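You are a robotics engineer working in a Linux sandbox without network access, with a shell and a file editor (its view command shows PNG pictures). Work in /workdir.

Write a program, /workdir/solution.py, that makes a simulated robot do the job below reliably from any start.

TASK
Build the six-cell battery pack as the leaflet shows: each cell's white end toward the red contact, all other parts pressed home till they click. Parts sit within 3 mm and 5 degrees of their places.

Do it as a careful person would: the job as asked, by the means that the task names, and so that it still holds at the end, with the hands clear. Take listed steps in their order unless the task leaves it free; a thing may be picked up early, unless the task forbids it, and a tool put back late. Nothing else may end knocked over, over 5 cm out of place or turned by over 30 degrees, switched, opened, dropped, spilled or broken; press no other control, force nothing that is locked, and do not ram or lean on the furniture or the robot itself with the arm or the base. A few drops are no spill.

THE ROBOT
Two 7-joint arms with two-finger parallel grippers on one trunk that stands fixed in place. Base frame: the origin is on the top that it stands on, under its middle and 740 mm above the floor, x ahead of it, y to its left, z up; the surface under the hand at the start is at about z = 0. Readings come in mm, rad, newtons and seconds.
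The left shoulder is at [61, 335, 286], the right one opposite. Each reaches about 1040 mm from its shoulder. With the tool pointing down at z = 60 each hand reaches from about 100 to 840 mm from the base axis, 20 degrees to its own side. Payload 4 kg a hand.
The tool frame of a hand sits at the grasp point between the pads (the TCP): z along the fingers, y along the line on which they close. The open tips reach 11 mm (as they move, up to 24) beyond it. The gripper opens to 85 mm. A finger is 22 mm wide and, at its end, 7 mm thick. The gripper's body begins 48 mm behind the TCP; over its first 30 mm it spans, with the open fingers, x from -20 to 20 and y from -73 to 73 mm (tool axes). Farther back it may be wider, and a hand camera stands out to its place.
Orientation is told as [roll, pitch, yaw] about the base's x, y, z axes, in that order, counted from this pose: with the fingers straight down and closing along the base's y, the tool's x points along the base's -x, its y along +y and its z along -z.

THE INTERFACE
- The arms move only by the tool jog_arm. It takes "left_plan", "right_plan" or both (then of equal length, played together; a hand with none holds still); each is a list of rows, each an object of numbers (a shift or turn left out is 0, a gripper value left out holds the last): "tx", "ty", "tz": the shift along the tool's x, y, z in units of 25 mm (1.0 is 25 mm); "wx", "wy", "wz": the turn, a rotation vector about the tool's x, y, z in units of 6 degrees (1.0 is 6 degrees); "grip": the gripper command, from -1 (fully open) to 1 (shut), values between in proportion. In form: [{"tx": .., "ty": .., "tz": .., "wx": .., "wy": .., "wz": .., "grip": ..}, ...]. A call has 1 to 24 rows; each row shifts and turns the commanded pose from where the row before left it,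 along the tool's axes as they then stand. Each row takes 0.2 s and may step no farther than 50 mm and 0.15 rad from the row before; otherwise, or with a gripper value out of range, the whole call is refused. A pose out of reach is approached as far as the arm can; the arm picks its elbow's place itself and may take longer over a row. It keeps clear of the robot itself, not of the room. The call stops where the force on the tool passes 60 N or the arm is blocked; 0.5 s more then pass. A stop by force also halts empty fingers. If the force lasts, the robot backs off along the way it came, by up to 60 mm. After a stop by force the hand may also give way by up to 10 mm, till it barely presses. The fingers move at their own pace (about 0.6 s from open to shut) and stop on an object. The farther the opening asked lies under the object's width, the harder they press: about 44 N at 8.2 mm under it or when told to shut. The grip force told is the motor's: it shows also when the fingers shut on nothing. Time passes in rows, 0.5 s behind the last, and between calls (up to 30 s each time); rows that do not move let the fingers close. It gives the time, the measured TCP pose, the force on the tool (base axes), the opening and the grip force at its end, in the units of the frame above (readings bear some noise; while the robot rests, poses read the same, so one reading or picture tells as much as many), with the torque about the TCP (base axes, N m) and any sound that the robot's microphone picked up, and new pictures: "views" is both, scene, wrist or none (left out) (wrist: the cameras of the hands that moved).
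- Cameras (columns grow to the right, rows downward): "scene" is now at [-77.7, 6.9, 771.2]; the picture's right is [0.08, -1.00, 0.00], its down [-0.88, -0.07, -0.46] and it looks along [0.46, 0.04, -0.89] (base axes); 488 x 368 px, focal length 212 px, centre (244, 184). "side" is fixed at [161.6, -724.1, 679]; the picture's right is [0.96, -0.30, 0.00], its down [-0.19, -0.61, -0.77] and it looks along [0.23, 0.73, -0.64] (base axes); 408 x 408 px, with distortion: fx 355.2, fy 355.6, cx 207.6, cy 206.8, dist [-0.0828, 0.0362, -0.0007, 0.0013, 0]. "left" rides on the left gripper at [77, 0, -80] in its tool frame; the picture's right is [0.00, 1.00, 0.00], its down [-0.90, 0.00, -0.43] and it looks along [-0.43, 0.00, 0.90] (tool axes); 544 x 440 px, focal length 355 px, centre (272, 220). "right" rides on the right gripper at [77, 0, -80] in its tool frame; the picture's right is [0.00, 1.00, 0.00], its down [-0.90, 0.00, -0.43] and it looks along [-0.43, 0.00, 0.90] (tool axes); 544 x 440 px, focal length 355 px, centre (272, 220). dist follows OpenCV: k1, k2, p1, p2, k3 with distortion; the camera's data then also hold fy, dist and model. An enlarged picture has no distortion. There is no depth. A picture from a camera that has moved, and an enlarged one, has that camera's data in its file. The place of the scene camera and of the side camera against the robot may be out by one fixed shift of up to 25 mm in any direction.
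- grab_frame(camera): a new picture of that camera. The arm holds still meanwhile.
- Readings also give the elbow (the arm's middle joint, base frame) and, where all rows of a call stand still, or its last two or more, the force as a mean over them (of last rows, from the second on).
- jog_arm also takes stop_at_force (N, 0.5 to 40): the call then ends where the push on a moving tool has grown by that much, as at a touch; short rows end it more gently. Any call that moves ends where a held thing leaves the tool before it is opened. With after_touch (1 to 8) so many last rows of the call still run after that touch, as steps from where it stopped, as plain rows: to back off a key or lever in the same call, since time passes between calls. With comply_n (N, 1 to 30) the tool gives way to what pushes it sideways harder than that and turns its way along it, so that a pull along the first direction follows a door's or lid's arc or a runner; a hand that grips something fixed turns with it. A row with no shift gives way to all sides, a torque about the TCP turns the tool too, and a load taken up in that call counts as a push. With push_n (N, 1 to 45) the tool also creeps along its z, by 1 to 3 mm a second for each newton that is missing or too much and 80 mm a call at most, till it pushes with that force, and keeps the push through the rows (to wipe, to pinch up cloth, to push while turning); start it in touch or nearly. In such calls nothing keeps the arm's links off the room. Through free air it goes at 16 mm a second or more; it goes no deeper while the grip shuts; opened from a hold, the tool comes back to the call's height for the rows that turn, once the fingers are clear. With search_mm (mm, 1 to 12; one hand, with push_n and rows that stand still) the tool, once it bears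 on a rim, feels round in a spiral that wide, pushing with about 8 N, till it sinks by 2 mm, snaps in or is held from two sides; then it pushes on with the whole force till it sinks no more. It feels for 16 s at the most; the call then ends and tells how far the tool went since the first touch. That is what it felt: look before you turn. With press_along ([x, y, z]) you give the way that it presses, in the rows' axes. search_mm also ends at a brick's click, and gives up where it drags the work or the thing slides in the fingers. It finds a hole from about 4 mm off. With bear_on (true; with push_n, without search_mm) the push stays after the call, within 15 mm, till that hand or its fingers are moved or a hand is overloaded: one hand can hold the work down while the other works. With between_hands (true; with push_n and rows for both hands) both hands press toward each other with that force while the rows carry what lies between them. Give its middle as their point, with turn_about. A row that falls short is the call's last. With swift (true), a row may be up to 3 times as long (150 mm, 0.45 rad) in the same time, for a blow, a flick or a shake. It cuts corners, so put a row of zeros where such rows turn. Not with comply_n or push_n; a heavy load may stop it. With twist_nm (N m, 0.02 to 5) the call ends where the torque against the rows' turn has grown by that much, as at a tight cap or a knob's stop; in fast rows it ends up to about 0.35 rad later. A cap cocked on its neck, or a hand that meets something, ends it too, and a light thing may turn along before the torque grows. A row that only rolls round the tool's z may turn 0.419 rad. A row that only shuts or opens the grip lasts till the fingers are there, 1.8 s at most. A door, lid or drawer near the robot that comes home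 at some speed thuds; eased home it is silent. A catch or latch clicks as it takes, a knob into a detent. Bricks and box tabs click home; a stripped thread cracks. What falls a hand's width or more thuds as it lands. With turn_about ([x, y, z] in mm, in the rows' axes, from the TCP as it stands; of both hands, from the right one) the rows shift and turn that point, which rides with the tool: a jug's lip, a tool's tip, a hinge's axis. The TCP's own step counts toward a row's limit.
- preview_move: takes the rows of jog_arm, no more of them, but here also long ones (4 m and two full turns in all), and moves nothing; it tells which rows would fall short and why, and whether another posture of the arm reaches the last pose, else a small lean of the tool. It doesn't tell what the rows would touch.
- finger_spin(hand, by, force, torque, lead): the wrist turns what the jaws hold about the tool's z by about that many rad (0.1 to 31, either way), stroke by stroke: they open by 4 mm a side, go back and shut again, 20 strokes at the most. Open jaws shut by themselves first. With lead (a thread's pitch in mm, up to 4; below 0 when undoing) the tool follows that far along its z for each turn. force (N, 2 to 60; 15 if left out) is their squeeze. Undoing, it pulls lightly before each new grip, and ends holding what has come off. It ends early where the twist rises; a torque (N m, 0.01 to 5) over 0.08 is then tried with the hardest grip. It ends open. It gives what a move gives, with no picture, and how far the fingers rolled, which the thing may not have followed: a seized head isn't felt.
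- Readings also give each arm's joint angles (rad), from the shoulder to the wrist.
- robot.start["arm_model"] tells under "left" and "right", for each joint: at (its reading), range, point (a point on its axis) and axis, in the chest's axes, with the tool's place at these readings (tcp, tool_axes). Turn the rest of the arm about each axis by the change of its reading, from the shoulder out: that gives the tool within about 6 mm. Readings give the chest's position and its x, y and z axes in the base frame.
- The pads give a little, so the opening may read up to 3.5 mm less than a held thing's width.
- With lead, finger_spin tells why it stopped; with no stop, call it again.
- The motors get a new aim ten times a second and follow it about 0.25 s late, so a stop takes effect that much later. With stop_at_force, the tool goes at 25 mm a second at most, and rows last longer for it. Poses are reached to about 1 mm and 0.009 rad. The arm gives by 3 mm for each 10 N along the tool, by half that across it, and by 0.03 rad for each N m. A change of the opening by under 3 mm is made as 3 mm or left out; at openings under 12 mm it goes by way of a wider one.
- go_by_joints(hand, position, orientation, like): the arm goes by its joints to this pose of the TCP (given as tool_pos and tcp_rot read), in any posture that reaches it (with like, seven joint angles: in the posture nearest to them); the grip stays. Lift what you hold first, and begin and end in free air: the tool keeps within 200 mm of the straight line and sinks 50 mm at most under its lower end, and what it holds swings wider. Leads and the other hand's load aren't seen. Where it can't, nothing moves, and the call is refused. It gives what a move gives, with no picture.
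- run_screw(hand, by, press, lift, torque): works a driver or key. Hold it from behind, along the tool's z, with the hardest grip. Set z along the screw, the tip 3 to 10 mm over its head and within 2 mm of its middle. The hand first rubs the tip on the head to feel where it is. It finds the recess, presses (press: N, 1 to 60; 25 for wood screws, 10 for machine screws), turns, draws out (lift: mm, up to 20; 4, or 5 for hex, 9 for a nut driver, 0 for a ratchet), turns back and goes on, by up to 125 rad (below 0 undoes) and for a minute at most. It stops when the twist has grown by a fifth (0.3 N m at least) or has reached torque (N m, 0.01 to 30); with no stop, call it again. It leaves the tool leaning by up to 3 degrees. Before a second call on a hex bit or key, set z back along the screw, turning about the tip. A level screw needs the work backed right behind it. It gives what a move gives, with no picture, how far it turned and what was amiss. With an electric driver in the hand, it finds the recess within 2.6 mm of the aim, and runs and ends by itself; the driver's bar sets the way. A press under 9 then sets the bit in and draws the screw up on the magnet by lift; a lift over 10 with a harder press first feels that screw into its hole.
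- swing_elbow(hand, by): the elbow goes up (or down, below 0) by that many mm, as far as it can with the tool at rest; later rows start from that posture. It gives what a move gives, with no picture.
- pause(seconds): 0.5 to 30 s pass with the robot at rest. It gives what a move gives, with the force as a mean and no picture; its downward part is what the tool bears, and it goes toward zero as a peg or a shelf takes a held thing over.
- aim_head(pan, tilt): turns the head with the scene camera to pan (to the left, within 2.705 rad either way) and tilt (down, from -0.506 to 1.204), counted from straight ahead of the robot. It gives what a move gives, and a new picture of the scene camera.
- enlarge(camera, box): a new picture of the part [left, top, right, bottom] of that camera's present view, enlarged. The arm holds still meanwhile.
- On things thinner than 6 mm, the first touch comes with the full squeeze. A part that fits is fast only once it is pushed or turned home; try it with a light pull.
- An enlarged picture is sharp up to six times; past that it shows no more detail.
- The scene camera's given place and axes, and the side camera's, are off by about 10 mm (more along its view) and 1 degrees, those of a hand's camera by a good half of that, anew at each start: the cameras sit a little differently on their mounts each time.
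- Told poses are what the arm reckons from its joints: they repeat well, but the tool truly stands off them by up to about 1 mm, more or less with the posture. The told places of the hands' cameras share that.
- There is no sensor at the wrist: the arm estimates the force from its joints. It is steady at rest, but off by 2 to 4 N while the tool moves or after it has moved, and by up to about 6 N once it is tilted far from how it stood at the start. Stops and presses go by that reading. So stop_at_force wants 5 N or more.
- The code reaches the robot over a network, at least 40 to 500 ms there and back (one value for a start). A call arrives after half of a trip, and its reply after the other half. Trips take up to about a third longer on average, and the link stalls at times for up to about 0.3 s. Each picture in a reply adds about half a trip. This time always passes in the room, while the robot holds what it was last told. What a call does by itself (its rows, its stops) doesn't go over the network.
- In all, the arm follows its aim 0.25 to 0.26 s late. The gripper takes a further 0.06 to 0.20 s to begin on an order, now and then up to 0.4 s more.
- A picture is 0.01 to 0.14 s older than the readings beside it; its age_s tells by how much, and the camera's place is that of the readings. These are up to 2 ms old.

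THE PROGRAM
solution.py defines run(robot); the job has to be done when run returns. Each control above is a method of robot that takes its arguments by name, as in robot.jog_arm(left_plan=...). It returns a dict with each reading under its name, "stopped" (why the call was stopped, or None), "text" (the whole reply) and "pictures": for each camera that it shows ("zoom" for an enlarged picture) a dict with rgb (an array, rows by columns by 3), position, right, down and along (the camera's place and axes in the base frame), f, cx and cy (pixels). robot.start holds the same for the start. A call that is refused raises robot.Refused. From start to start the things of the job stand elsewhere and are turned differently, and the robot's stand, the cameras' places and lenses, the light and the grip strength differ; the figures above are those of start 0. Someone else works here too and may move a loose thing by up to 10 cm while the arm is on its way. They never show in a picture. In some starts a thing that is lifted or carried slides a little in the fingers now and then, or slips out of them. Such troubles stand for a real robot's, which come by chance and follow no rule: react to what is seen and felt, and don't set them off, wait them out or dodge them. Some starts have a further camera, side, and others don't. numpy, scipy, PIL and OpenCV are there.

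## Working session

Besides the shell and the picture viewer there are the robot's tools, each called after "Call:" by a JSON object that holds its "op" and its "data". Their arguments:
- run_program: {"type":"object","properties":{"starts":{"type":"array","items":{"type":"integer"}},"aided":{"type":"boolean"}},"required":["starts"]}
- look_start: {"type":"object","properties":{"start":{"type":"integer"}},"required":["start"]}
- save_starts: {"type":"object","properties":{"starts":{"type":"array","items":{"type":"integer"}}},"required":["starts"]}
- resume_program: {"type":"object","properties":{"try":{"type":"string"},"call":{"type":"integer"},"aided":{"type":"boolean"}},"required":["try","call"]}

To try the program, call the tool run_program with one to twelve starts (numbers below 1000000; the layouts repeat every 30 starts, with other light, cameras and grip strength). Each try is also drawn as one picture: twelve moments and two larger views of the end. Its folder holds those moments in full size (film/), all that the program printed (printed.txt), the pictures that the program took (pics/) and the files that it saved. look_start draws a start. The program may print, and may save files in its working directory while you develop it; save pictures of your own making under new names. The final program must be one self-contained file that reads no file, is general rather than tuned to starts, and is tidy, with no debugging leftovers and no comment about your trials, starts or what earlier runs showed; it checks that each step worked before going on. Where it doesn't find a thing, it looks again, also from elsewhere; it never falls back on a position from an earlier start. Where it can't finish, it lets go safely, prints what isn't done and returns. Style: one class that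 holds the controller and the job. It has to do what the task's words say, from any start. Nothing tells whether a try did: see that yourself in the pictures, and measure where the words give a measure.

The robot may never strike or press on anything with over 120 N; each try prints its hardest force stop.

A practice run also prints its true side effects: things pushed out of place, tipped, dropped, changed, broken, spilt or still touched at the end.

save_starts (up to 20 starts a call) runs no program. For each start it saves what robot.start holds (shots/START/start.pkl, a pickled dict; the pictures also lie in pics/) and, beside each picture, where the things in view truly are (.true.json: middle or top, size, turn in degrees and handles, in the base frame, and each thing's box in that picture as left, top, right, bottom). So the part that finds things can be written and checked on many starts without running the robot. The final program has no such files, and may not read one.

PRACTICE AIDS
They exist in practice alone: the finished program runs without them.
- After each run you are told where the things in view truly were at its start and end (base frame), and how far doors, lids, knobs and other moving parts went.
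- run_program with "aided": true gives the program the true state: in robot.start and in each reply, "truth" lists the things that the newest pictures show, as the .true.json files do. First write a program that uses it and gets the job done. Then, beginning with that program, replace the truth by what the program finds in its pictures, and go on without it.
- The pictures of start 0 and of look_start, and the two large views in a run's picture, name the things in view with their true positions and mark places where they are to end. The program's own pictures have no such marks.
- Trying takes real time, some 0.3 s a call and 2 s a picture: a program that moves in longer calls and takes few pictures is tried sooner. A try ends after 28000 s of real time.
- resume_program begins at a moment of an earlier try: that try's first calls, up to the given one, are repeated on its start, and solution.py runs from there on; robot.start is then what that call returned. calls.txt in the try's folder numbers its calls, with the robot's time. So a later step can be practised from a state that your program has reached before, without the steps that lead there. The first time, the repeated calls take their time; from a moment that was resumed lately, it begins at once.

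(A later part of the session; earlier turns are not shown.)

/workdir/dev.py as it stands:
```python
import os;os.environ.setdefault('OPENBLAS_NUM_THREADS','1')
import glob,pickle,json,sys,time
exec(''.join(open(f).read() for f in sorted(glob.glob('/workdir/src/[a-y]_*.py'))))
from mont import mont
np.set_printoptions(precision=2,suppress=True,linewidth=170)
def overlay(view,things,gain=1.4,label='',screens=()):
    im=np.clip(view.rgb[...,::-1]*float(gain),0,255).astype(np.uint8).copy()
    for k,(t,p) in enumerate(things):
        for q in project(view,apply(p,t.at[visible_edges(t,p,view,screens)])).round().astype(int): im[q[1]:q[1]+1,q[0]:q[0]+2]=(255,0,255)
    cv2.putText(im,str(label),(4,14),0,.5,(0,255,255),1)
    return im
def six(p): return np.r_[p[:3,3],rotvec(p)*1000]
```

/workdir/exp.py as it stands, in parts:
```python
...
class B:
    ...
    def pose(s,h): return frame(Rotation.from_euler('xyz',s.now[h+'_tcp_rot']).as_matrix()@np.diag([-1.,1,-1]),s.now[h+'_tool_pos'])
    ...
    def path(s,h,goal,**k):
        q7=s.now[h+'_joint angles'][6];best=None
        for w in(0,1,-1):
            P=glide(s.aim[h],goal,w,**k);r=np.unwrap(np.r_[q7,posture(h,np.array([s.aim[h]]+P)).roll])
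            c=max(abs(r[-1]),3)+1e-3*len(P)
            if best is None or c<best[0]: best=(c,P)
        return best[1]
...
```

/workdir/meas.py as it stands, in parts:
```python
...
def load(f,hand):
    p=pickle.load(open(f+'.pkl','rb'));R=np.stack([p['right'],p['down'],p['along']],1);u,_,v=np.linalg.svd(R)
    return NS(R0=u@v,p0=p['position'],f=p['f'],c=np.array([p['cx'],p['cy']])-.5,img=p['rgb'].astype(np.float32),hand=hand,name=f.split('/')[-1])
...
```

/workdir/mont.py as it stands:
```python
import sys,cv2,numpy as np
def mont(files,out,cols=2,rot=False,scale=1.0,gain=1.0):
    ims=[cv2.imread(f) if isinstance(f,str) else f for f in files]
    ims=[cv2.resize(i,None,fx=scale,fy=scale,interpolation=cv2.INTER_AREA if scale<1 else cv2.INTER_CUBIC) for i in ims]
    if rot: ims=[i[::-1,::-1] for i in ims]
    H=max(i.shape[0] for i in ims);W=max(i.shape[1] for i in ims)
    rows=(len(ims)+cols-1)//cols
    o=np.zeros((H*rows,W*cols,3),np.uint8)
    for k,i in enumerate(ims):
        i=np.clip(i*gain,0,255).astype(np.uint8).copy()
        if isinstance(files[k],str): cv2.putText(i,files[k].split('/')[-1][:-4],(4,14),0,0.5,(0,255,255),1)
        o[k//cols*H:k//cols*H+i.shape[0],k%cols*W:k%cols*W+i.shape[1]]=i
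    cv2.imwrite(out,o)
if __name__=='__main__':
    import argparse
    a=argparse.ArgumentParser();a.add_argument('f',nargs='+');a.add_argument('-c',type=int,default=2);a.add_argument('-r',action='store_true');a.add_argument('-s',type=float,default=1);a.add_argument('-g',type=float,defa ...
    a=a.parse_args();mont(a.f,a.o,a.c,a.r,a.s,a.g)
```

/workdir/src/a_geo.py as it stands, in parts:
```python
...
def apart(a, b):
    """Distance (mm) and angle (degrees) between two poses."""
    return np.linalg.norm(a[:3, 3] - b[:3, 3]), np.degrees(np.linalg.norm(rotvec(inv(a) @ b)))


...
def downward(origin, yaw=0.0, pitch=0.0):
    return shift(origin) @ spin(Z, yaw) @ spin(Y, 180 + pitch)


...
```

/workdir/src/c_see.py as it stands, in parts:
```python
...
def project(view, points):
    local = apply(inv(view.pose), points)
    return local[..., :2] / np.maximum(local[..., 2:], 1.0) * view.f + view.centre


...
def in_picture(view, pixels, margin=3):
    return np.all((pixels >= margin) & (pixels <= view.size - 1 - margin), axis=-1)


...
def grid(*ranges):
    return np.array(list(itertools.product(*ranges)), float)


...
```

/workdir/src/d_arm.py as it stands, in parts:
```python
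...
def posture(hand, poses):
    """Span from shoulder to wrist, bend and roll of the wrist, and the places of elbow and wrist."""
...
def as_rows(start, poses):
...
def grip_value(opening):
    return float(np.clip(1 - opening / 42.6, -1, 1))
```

View /workdir/v/a.png

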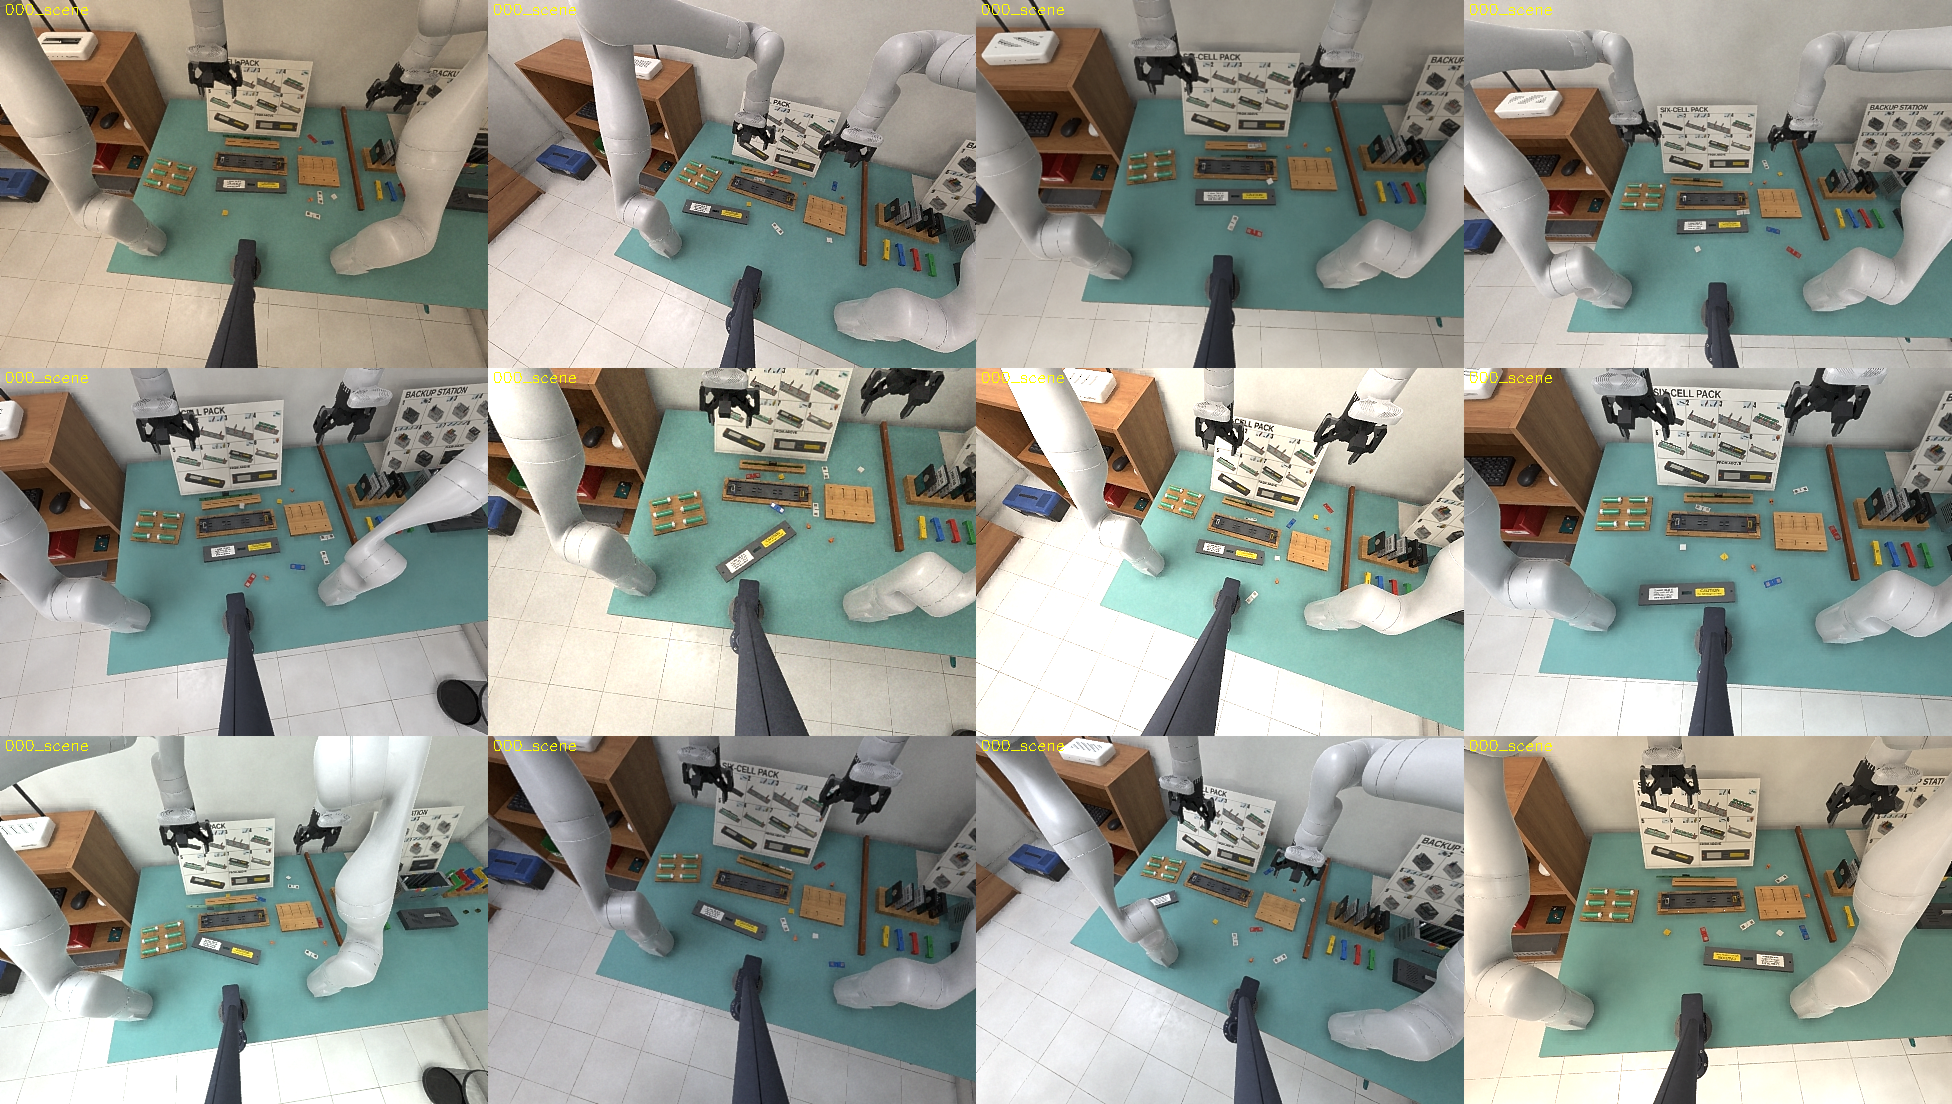

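```bash
cd /workdir; cat > /tmp/cov.py <<'E'
import sys;sys.path.insert(0,'/workdir')
from dev import *
S=[((400,260,20),(400,-190,20)),((380,390,90),(400,-130,90)),((290,330,180),(290,-130,180)),((400,210,270),(380,-300,270)),((330,90,200),(330,-380,180)),((400,90,90),(420,-380,30))]
G=grid(np.arange(0,720,5),np.arange(-600,760,5),[0]);cnt=np.zeros(len(G))
for st in S:
  for h,(x,y,yaw) in zip(HANDS,st):
    T=downward((x,y,320),yaw);p=posture(h,T);print(h,x,y,yaw,round(p.span),round(p.bend,1),round(p.roll,1))
    v=Record(pose=T@MOUNT,f=355,centre=np.array([272,220.]),size=np.array([544,440]));u=project(v,G)
    cnt+=in_picture(v,u,10)&(u[:,1]<305)
im=cnt.reshape(144,-1)[::-1,::-1]
for i in range(2,144,8): print('%4d'%(715-5*i),''.join(str(int(c)) for c in im[i,::4]))
print('     y from 755 (left) to -600 in steps of 20')
E
python /tmp/cov.py; python - <<'E'
import json,numpy as np
for i in range(30):
    T=json.load(open(f'/workdir/shots/{i}/pics/000_scene.true.json'))['things']
    c=np.array([t['centre'] for t in T if 'cell' in t['name']]);a=np.array([t['centre'] for t in T])
    print(i,c.mean(0).round()[:2],a.min(0)[:2],a.max(0)[:2],end=' | ' if i%2==0 else '\n')
E
```

```text
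left 400 260 20 488 1.3 2.6
right 400 -190 20 503 1.3 3.1
left 380 390 90 473 1.3 1.8
right 400 -130 90 523 1.4 -2.1
left 290 330 180 413 1.3 0.0
right 290 -130 180 459 1.3 -0.7
left 400 210 270 498 1.3 -1.9
right 380 -300 270 470 1.3 1.5
left 330 90 200 498 1.3 -1.1
right 330 -380 180 440 1.3 0.2
left 400 90 90 540 1.4 1.0
right 420 -380 30 500 1.3 -2.5
 705 00000011111110000000011111111123333333321110000000000011122332222211
 665 00000011111111111111011122333333444444321111111121112233333332222211
 625 00000011111111111111234433333333444444421112222233333333333332222211
 585 00000011111111122222234433333333444445532222222344333333333332222211
 545 00000011122222222222234433333333555555532223333344333333333332222211
 505 00001122222222222222234433444444555555533444333344333333333332222211
 465 00000122222222222222234433334444555577754444443344333333333333222211
 425 00000012222222222222234433333455666677754444555555444444444444333322
 385 00000011233333333333345545555556888777765555666676555555554444333311
 345 00000011223333333333456655555556887666654556666677655555543333222211
 305 00000012222333333333456655555455667766654456666677654444444222222211
 265 00000012222223333333456544444455666776654455565566555543333322222211
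 225 00000022222222233322345544444555666666653444444566554443333322222211
 185 00000022222222222222345544444555666666544444444455333333333332222211
 145 00000122222222222222345544445555666666644444333344333333333333222211
 105 00001122222222222222333333345555655555543333222222233333333333222211
  65 00001122222222211111233333333333433444331111111111111111122222211100
  25 00000011000000000000111111110000000000000000000000000000000000011100
     y from 755 (left) to -600 in steps of 20
0 [327. 338.] [ 190. -324.] [582. 392.] | 1 [322. 282.] [ 203. -429.] [533. 339.]
2 [352. 373.] [ 198. -350.] [531. 432.] | 3 [395. 369.] [ 251. -274.] [570. 419.]
4 [293. 275.] [ 214. -434.] [530. 323.] | 5 [360. 242.] [ 185. -404.] [561. 290.]
6 [418. 284.] [ 175. -399.] [551. 338.] | 7 [305. 350.] [ 145. -214.] [577. 396.]
8 [327. 268.] [ 188. -406.] [543. 329.] | 9 [439. 318.] [ 199. -304.] [628. 365.]
10 [390. 258.] [ 150. -367.] [617. 320.] | 11 [310. 412.] [ 186. -270.] [611. 470.]
12 [459. 377.] [ 182. -328.] [525. 432.] | 13 [393. 264.] [ 136. -371.] [507. 320.]
14 [384. 397.] [ 130. -247.] [564. 450.] | 15 [280. 309.] [ 209. -321.] [623. 375.]
16 [308. 263.] [ 199. -368.] [557. 323.] | 17 [315. 278.] [ 253. -389.] [601. 331.]
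18 [379. 330.] [  50. -327.] [579. 379.] | 19 [402. 320.] [ 131. -384.] [526. 369.]
20 [333. 322.] [ 166. -375.] [525. 375.] | 21 [327. 346.] [ 168. -306.] [535. 411.]
22 [314. 266.] [ 175. -415.] [582. 318.] | 23 [260. 328.] [ 131. -314.] [502. 379.]
24 [379. 376.] [ 142. -288.] [539. 432.] | 25 [276. 315.] [ 210. -279.] [639. 373.]
26 [255. 309.] [ 147. -337.] [621. 366.] | 27 [427. 554.] [ 163. -104.] [607. 605.]
28 [436. 262.] [ 183. -427.] [624. 325.] | 29 [418. 287.] [ 196. -423.] [573. 336.]
```

```bash
cd /workdir; cat > solution.py <<'E'
import sys;sys.path.insert(0,'/workdir')
from exp import *
S=[((400,260,20),(420,-380,30),85),((380,390,90),(400,-150,60),60),((290,330,180),(260,-130,180),40),((260,90,190),(330,-380,180),20),((400,210,270),(380,-300,270),85)]
def run(robot):
    b=B(robot);out=[]
    for h in HANDS: out.append(dict(robot.start['pictures'][h],hand=h,opening=b.now[h+'_opening'],tool=b.pose(h)))
    for *st,w in S:
        plans={h:as_rows(b.pose(h),b.path(h,downward((x,y,320),yaw))) for h,(x,y,yaw) in zip(HANDS,st)}
        n=max(map(len,plans.values()))+1
        plans={h:p+[dict(tz=0)]*(n-len(p)) for h,p in plans.items()}
        for p in plans.values(): p[0]=dict(p[0],grip=grip_value(w))
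        for i in range(0,n,24):
            b.now=robot.jog_arm(left_plan=plans['left'][i:i+24],right_plan=plans['right'][i:i+24],views='wrist' if i+24>=n else 'none')
            if b.now['stopped']: print('STOP',b.now['stopped'])
        for h,(x,y,yaw) in zip(HANDS,st):
            b.aim[h]=b.pose(h);d=apart(b.pose(h),downward((x,y,320),yaw))
            if d[0]>6 or d[1]>1.5: print('off',h,d)
            out.append(dict(b.now['pictures'][h],hand=h,opening=b.now[h+'_opening'],tool=b.pose(h)))
    pickle.dump(out,open('survey.pkl','wb'))
E
```

```text
(no output)
```

Call:
{"op": "run_program", "data": {"starts": [0,3,27]}}

```text
start 0: the program ran to its end; ended at 17 s after 5 calls; force stops 0; side effects: none; picture: runs/011_start0/film.png
truly, at the start (base frame, mm): lithium cell middle [288.0, 392.0, 17.0], turned -100.0 degrees; lithium cell middle [336.0, 383.0, 17.0], turned 80.0 degrees; lithium cell middle [383.0, 375.0, 17.0], turned -100.0 degrees; lithium cell middle [272.0, 301.0, 17.0], turned 80.0 degrees; lithium cell middle [319.0, 293.0, 17.0], turned 80.0 degrees; lithium cell middle [366.0, 284.0, 17.0], turned -100.0 degrees; blue contact bridge middle [566.0, -324.0, 3.0], turned -169.0 degrees; red contact bridge middle [582.0, -256.0, 3.0], turned 129.0 degrees; white contact bridge middle [210.0, -235.0, 3.0], turned 169.0 degrees; white contact bridge middle [286.0, -267.0, 3.0], turned 91.0 degrees; protection board middle [556.0, 43.0, 4.0], turned -90.0 degrees; yellow fuse middle [190.0, 93.0, 3.0], turned -97.0 degrees; white thermal switch middle [294.0, -321.0, 3.0], turned -170.0 degrees; battery lid middle [314.0, 4.0, 7.0], turned -87.0 degrees; locking pin middle [513.0, -196.0, 7.0], turned 152.0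 degrees; locking pin middle [270.0, -225.0, 7.0], turned 125.0 degrees
truly, at the end (base frame, mm): lithium cell middle [288.0, 392.0, 17.0], turned -100.0 degrees; lithium cell middle [336.0, 383.0, 17.0], turned 80.0 degrees; lithium cell middle [383.0, 375.0, 17.0], turned -100.0 degrees; lithium cell middle [272.0, 301.0, 17.0], turned 80.0 degrees; lithium cell middle [319.0, 293.0, 17.0], turned 80.0 degrees; lithium cell middle [366.0, 284.0, 17.0], turned -100.0 degrees; blue contact bridge middle [566.0, -324.0, 3.0], turned -169.0 degrees; red contact bridge middle [582.0, -256.0, 3.0], turned 129.0 degrees; white contact bridge middle [210.0, -235.0, 3.0], turned 169.0 degrees; white contact bridge middle [286.0, -267.0, 3.0], turned 91.0 degrees; protection board middle [556.0, 43.0, 4.0], turned -90.0 degrees; yellow fuse middle [190.0, 93.0, 3.0], turned -97.0 degrees; white thermal switch middle [294.0, -321.0, 3.0], turned -170.0 degrees; battery lid middle [314.0, 4.0, 7.0], turned -87.0 degrees; locking pin middle [513.0, -196.0, 7.0], turned 152.0 degrees; locking pin middle [270.0, -225.0, 7.0], turned 125.0 degrees

start 3: the program ran to its end; ended at 22 s after 6 calls; force stops 0; side effects: none; picture: runs/011_start3/film.png
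truly, at the start (base frame, mm): lithium cell middle [351.0, 419.0, 17.0], turned -95.0 degrees; lithium cell middle [399.0, 415.0, 17.0], turned 85.0 degrees; lithium cell middle [447.0, 411.0, 17.0], turned -95.0 degrees; lithium cell middle [343.0, 328.0, 17.0], turned 85.0 degrees; lithium cell middle [391.0, 323.0, 17.0], turned 85.0 degrees; lithium cell middle [439.0, 319.0, 17.0], turned -95.0 degrees; blue contact bridge middle [570.0, -240.0, 3.0], turned -94.0 degrees; red contact bridge middle [537.0, 40.0, 15.0], turned 23.0 degrees; white contact bridge middle [480.0, 95.0, 3.0], turned 5.0 degrees; white contact bridge middle [272.0, -43.0, 3.0], turned 149.0 degrees; protection board middle [534.0, 257.0, 4.0], turned -86.0 degrees; yellow fuse middle [337.0, 100.0, 3.0], turned 104.0 degrees; white thermal switch middle [300.0, -244.0, 3.0], turned 10.0 degrees; battery lid middle [251.0, 218.0, 7.0], turned -81.0 degrees; locking pin middle [528.0, -109.0, 7.0], turned -151.0 degrees; locking pin middle [512.0, -274.0, 7.0], turned 135.0 degrees
truly, at the end (base frame, mm): lithium cell middle [351.0, 419.0, 17.0], turned -95.0 degrees; lithium cell middle [399.0, 415.0, 17.0], turned 85.0 degrees; lithium cell middle [447.0, 411.0, 17.0], turned -95.0 degrees; lithium cell middle [343.0, 328.0, 17.0], turned 85.0 degrees; lithium cell middle [391.0, 323.0, 17.0], turned 85.0 degrees; lithium cell middle [439.0, 319.0, 17.0], turned -95.0 degrees; blue contact bridge middle [570.0, -240.0, 3.0], turned -94.0 degrees; red contact bridge middle [537.0, 40.0, 15.0], turned 23.0 degrees; white contact bridge middle [480.0, 95.0, 3.0], turned 5.0 degrees; white contact bridge middle [272.0, -43.0, 3.0], turned 149.0 degrees; protection board middle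 [534.0, 257.0, 4.0], turned -86.0 degrees; yellow fuse middle [337.0, 100.0, 3.0], turned 104.0 degrees; white thermal switch middle [300.0, -244.0, 3.0], turned 10.0 degrees; battery lid middle [251.0, 218.0, 7.0], turned -81.0 degrees; locking pin middle [528.0, -109.0, 7.0], turned -151.0 degrees; locking pin middle [512.0, -274.0, 7.0], turned 135.0 degrees

start 27: the program ran to its end; ended at 24 s after 6 calls; force stops 0; side effects: none; picture: runs/011_start27/film.png
truly, at the start (base frame, mm): lithium cell middle [374.0, 593.0, 17.0], turned -83.0 degrees; lithium cell middle [421.0, 599.0, 17.0], turned 97.0 degrees; lithium cell middle [469.0, 605.0, 17.0], turned -83.0 degrees; lithium cell middle [385.0, 502.0, 17.0], turned 97.0 degrees; lithium cell middle [433.0, 508.0, 17.0], turned 97.0 degrees; lithium cell middle [480.0, 514.0, 17.0], turned -83.0 degrees; blue contact bridge middle [607.0, 82.0, 3.0], turned -120.0 degrees; red contact bridge middle [291.0, 42.0, 3.0], turned -154.0 degrees; white contact bridge middle [217.0, 106.0, 3.0], turned -64.0 degrees; white contact bridge middle [208.0, -80.0, 3.0], turned -131.0 degrees; protection board middle [523.0, 275.0, 21.0], turned -88.0 degrees; yellow fuse middle [259.0, 210.0, 3.0], turned -70.0 degrees; white thermal switch middle [505.0, -104.0, 3.0], turned -136.0 degrees; battery lid middle [212.0, 519.0, 7.0], turned 134.0 degrees; locking pin middle [163.0, 18.0, 7.0], turned -19.0 degrees; locking pin middle [537.0, -57.0, 7.0], turned -173.0 degrees
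truly, at the end (base frame, mm): lithium cell middle [374.0, 593.0, 17.0], turned -83.0 degrees; lithium cell middle [421.0, 599.0, 17.0], turned 97.0 degrees; lithium cell middle [469.0, 605.0, 17.0], turned -83.0 degrees; lithium cell middle [385.0, 502.0, 17.0], turned 97.0 degrees; lithium cell middle [433.0, 508.0, 17.0], turned 97.0 degrees; lithium cell middle [480.0, 514.0, 17.0], turned -83.0 degrees; blue contact bridge middle [607.0, 82.0, 3.0], turned -120.0 degrees; red contact bridge middle [291.0, 42.0, 3.0], turned -154.0 degrees; white contact bridge middle [217.0, 106.0, 3.0], turned -64.0 degrees; white contact bridge middle [208.0, -80.0, 3.0], turned -131.0 degrees; protection board middle [523.0, 275.0, 21.0], turned -88.0 degrees; yellow fuse middle [259.0, 210.0, 3.0], turned -70.0 degrees; white thermal switch middle [505.0, -104.0, 3.0], turned -136.0 degrees; battery lid middle [212.0, 519.0, 7.0], turned 134.0 degrees; locking pin middle [163.0, 18.0, 7.0], turned -19.0 degrees; locking pin middle [537.0, -57.0, 7.0], turned -173.0 degrees
```

```bash
cd /workdir; ls runs; ls -la --time-style=full-iso runs/*/survey.pkl; cat runs/011*/calls.txt
```

```text
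003_start0
004_start0
005_start0
006_start0
007_start0
008_start0
009_start0
010_start0
011_start0
011_start27
011_start3
-rw-r--r-- 1 agent agent 8623597 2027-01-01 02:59:10.835283380 +0000 runs/011_start0/survey.pkl
-rw-r--r-- 1 agent agent 8623597 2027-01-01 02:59:14.571283538 +0000 runs/011_start27/survey.pkl
-rw-r--r-- 1 agent agent 8623597 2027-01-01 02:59:14.871283550 +0000 runs/011_start3/survey.pkl
1 1.8 s jog_arm
2 5.1 s jog_arm
3 9.7 s jog_arm
4 12.7 s jog_arm
5 16.7 s jog_arm
1 5.7 s jog_arm
2 10.3 s jog_arm
3 13.3 s jog_arm
4 17.5 s jog_arm
5 20.0 s jog_arm
6 23.7 s jog_arm
1 5.4 s jog_arm
2 9.8 s jog_arm
3 12.5 s jog_arm
4 16.4 s jog_arm
5 18.8 s jog_arm
6 22.1 s jog_arm
```

```bash
cd /workdir; python - <<'E'
from dev import *
P=pickle.load(open('runs/011_start3/survey.pkl','rb'))
mont([p['rgb'][...,::-1] for p in P],'v/a.png',4,scale=.9,gain=1.15)
E
```

```text
(no output)
```

View /workdir/v/a.png

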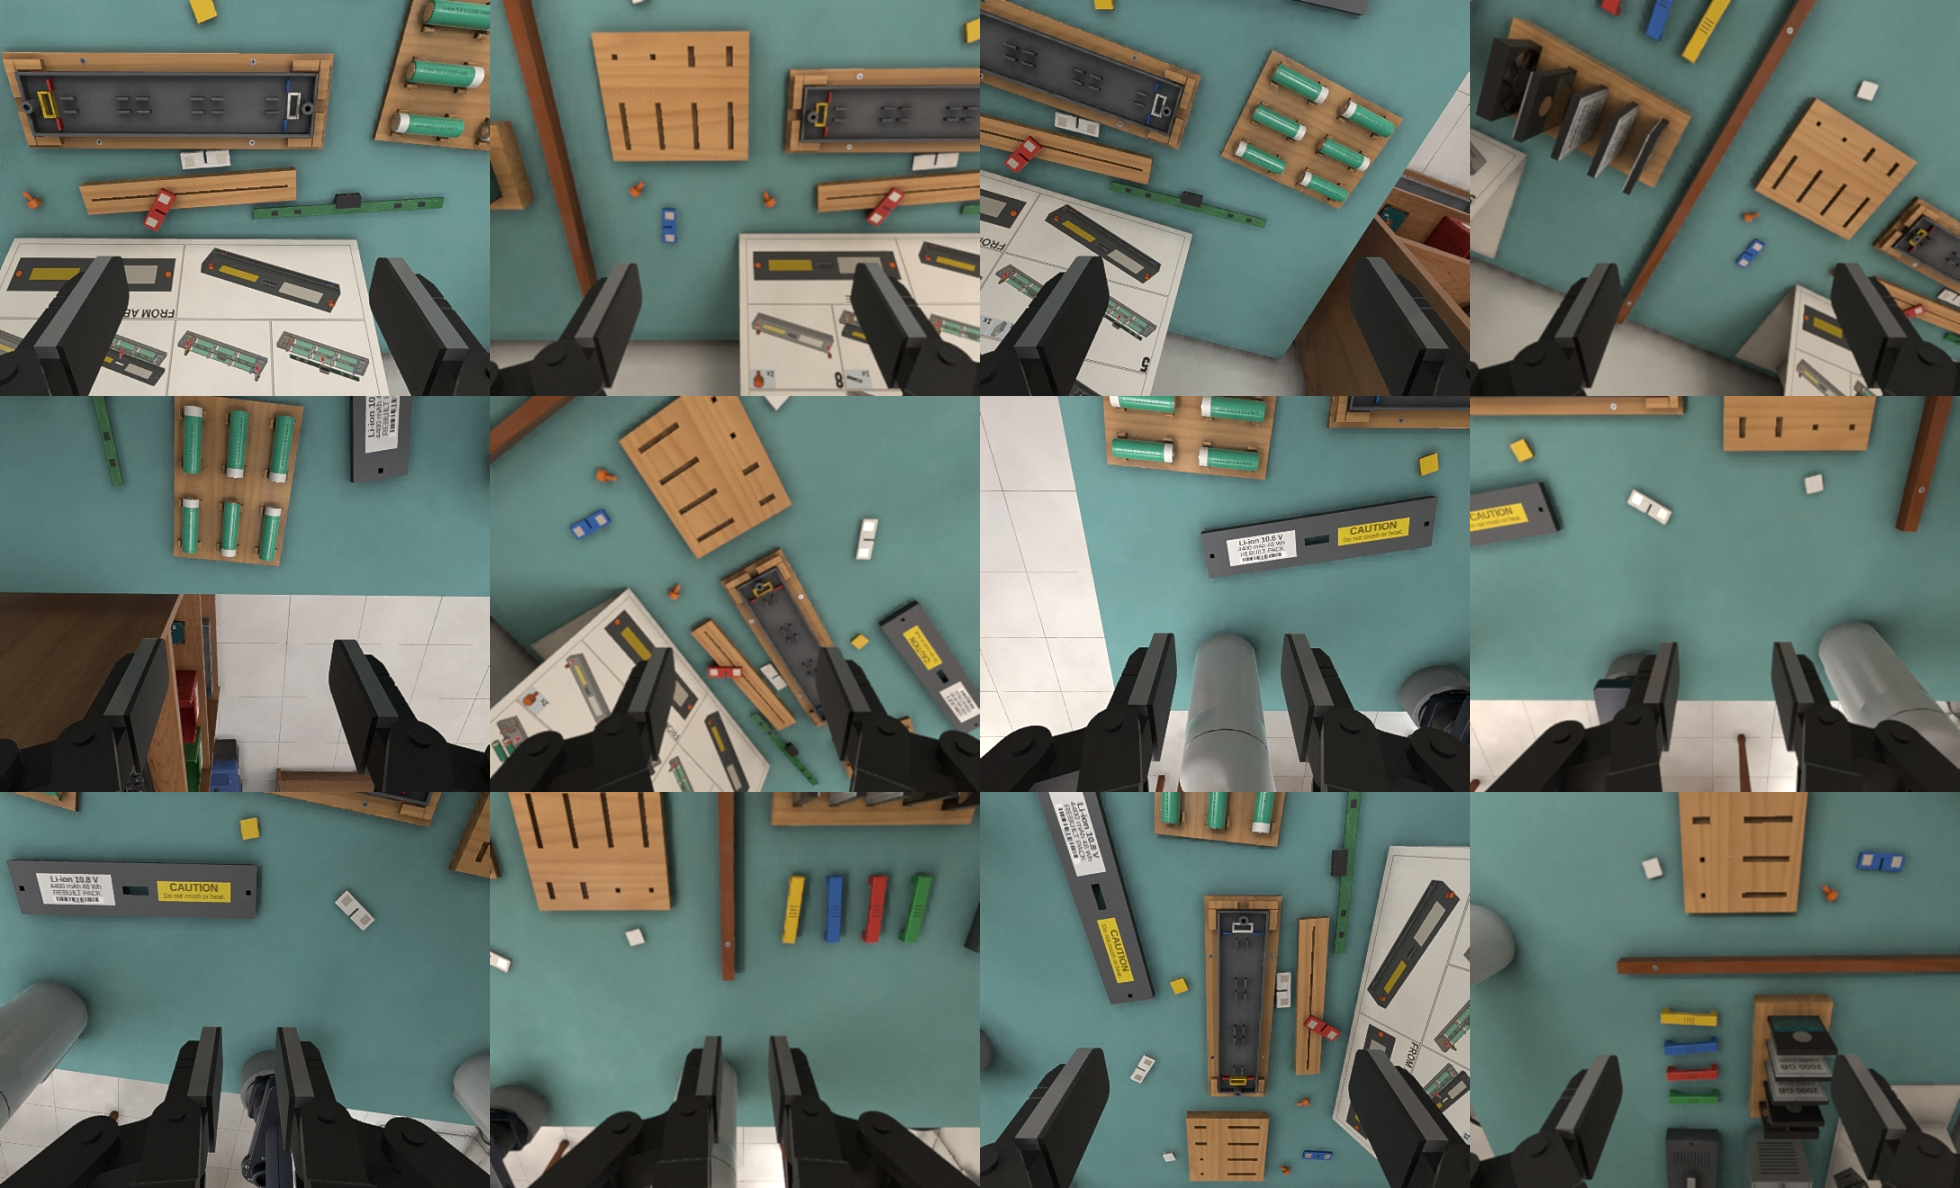

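```bash
cd /workdir; sed -i 's/(380,390,90)/(370,360,90)/' solution.py
```

```text
(no output)
```

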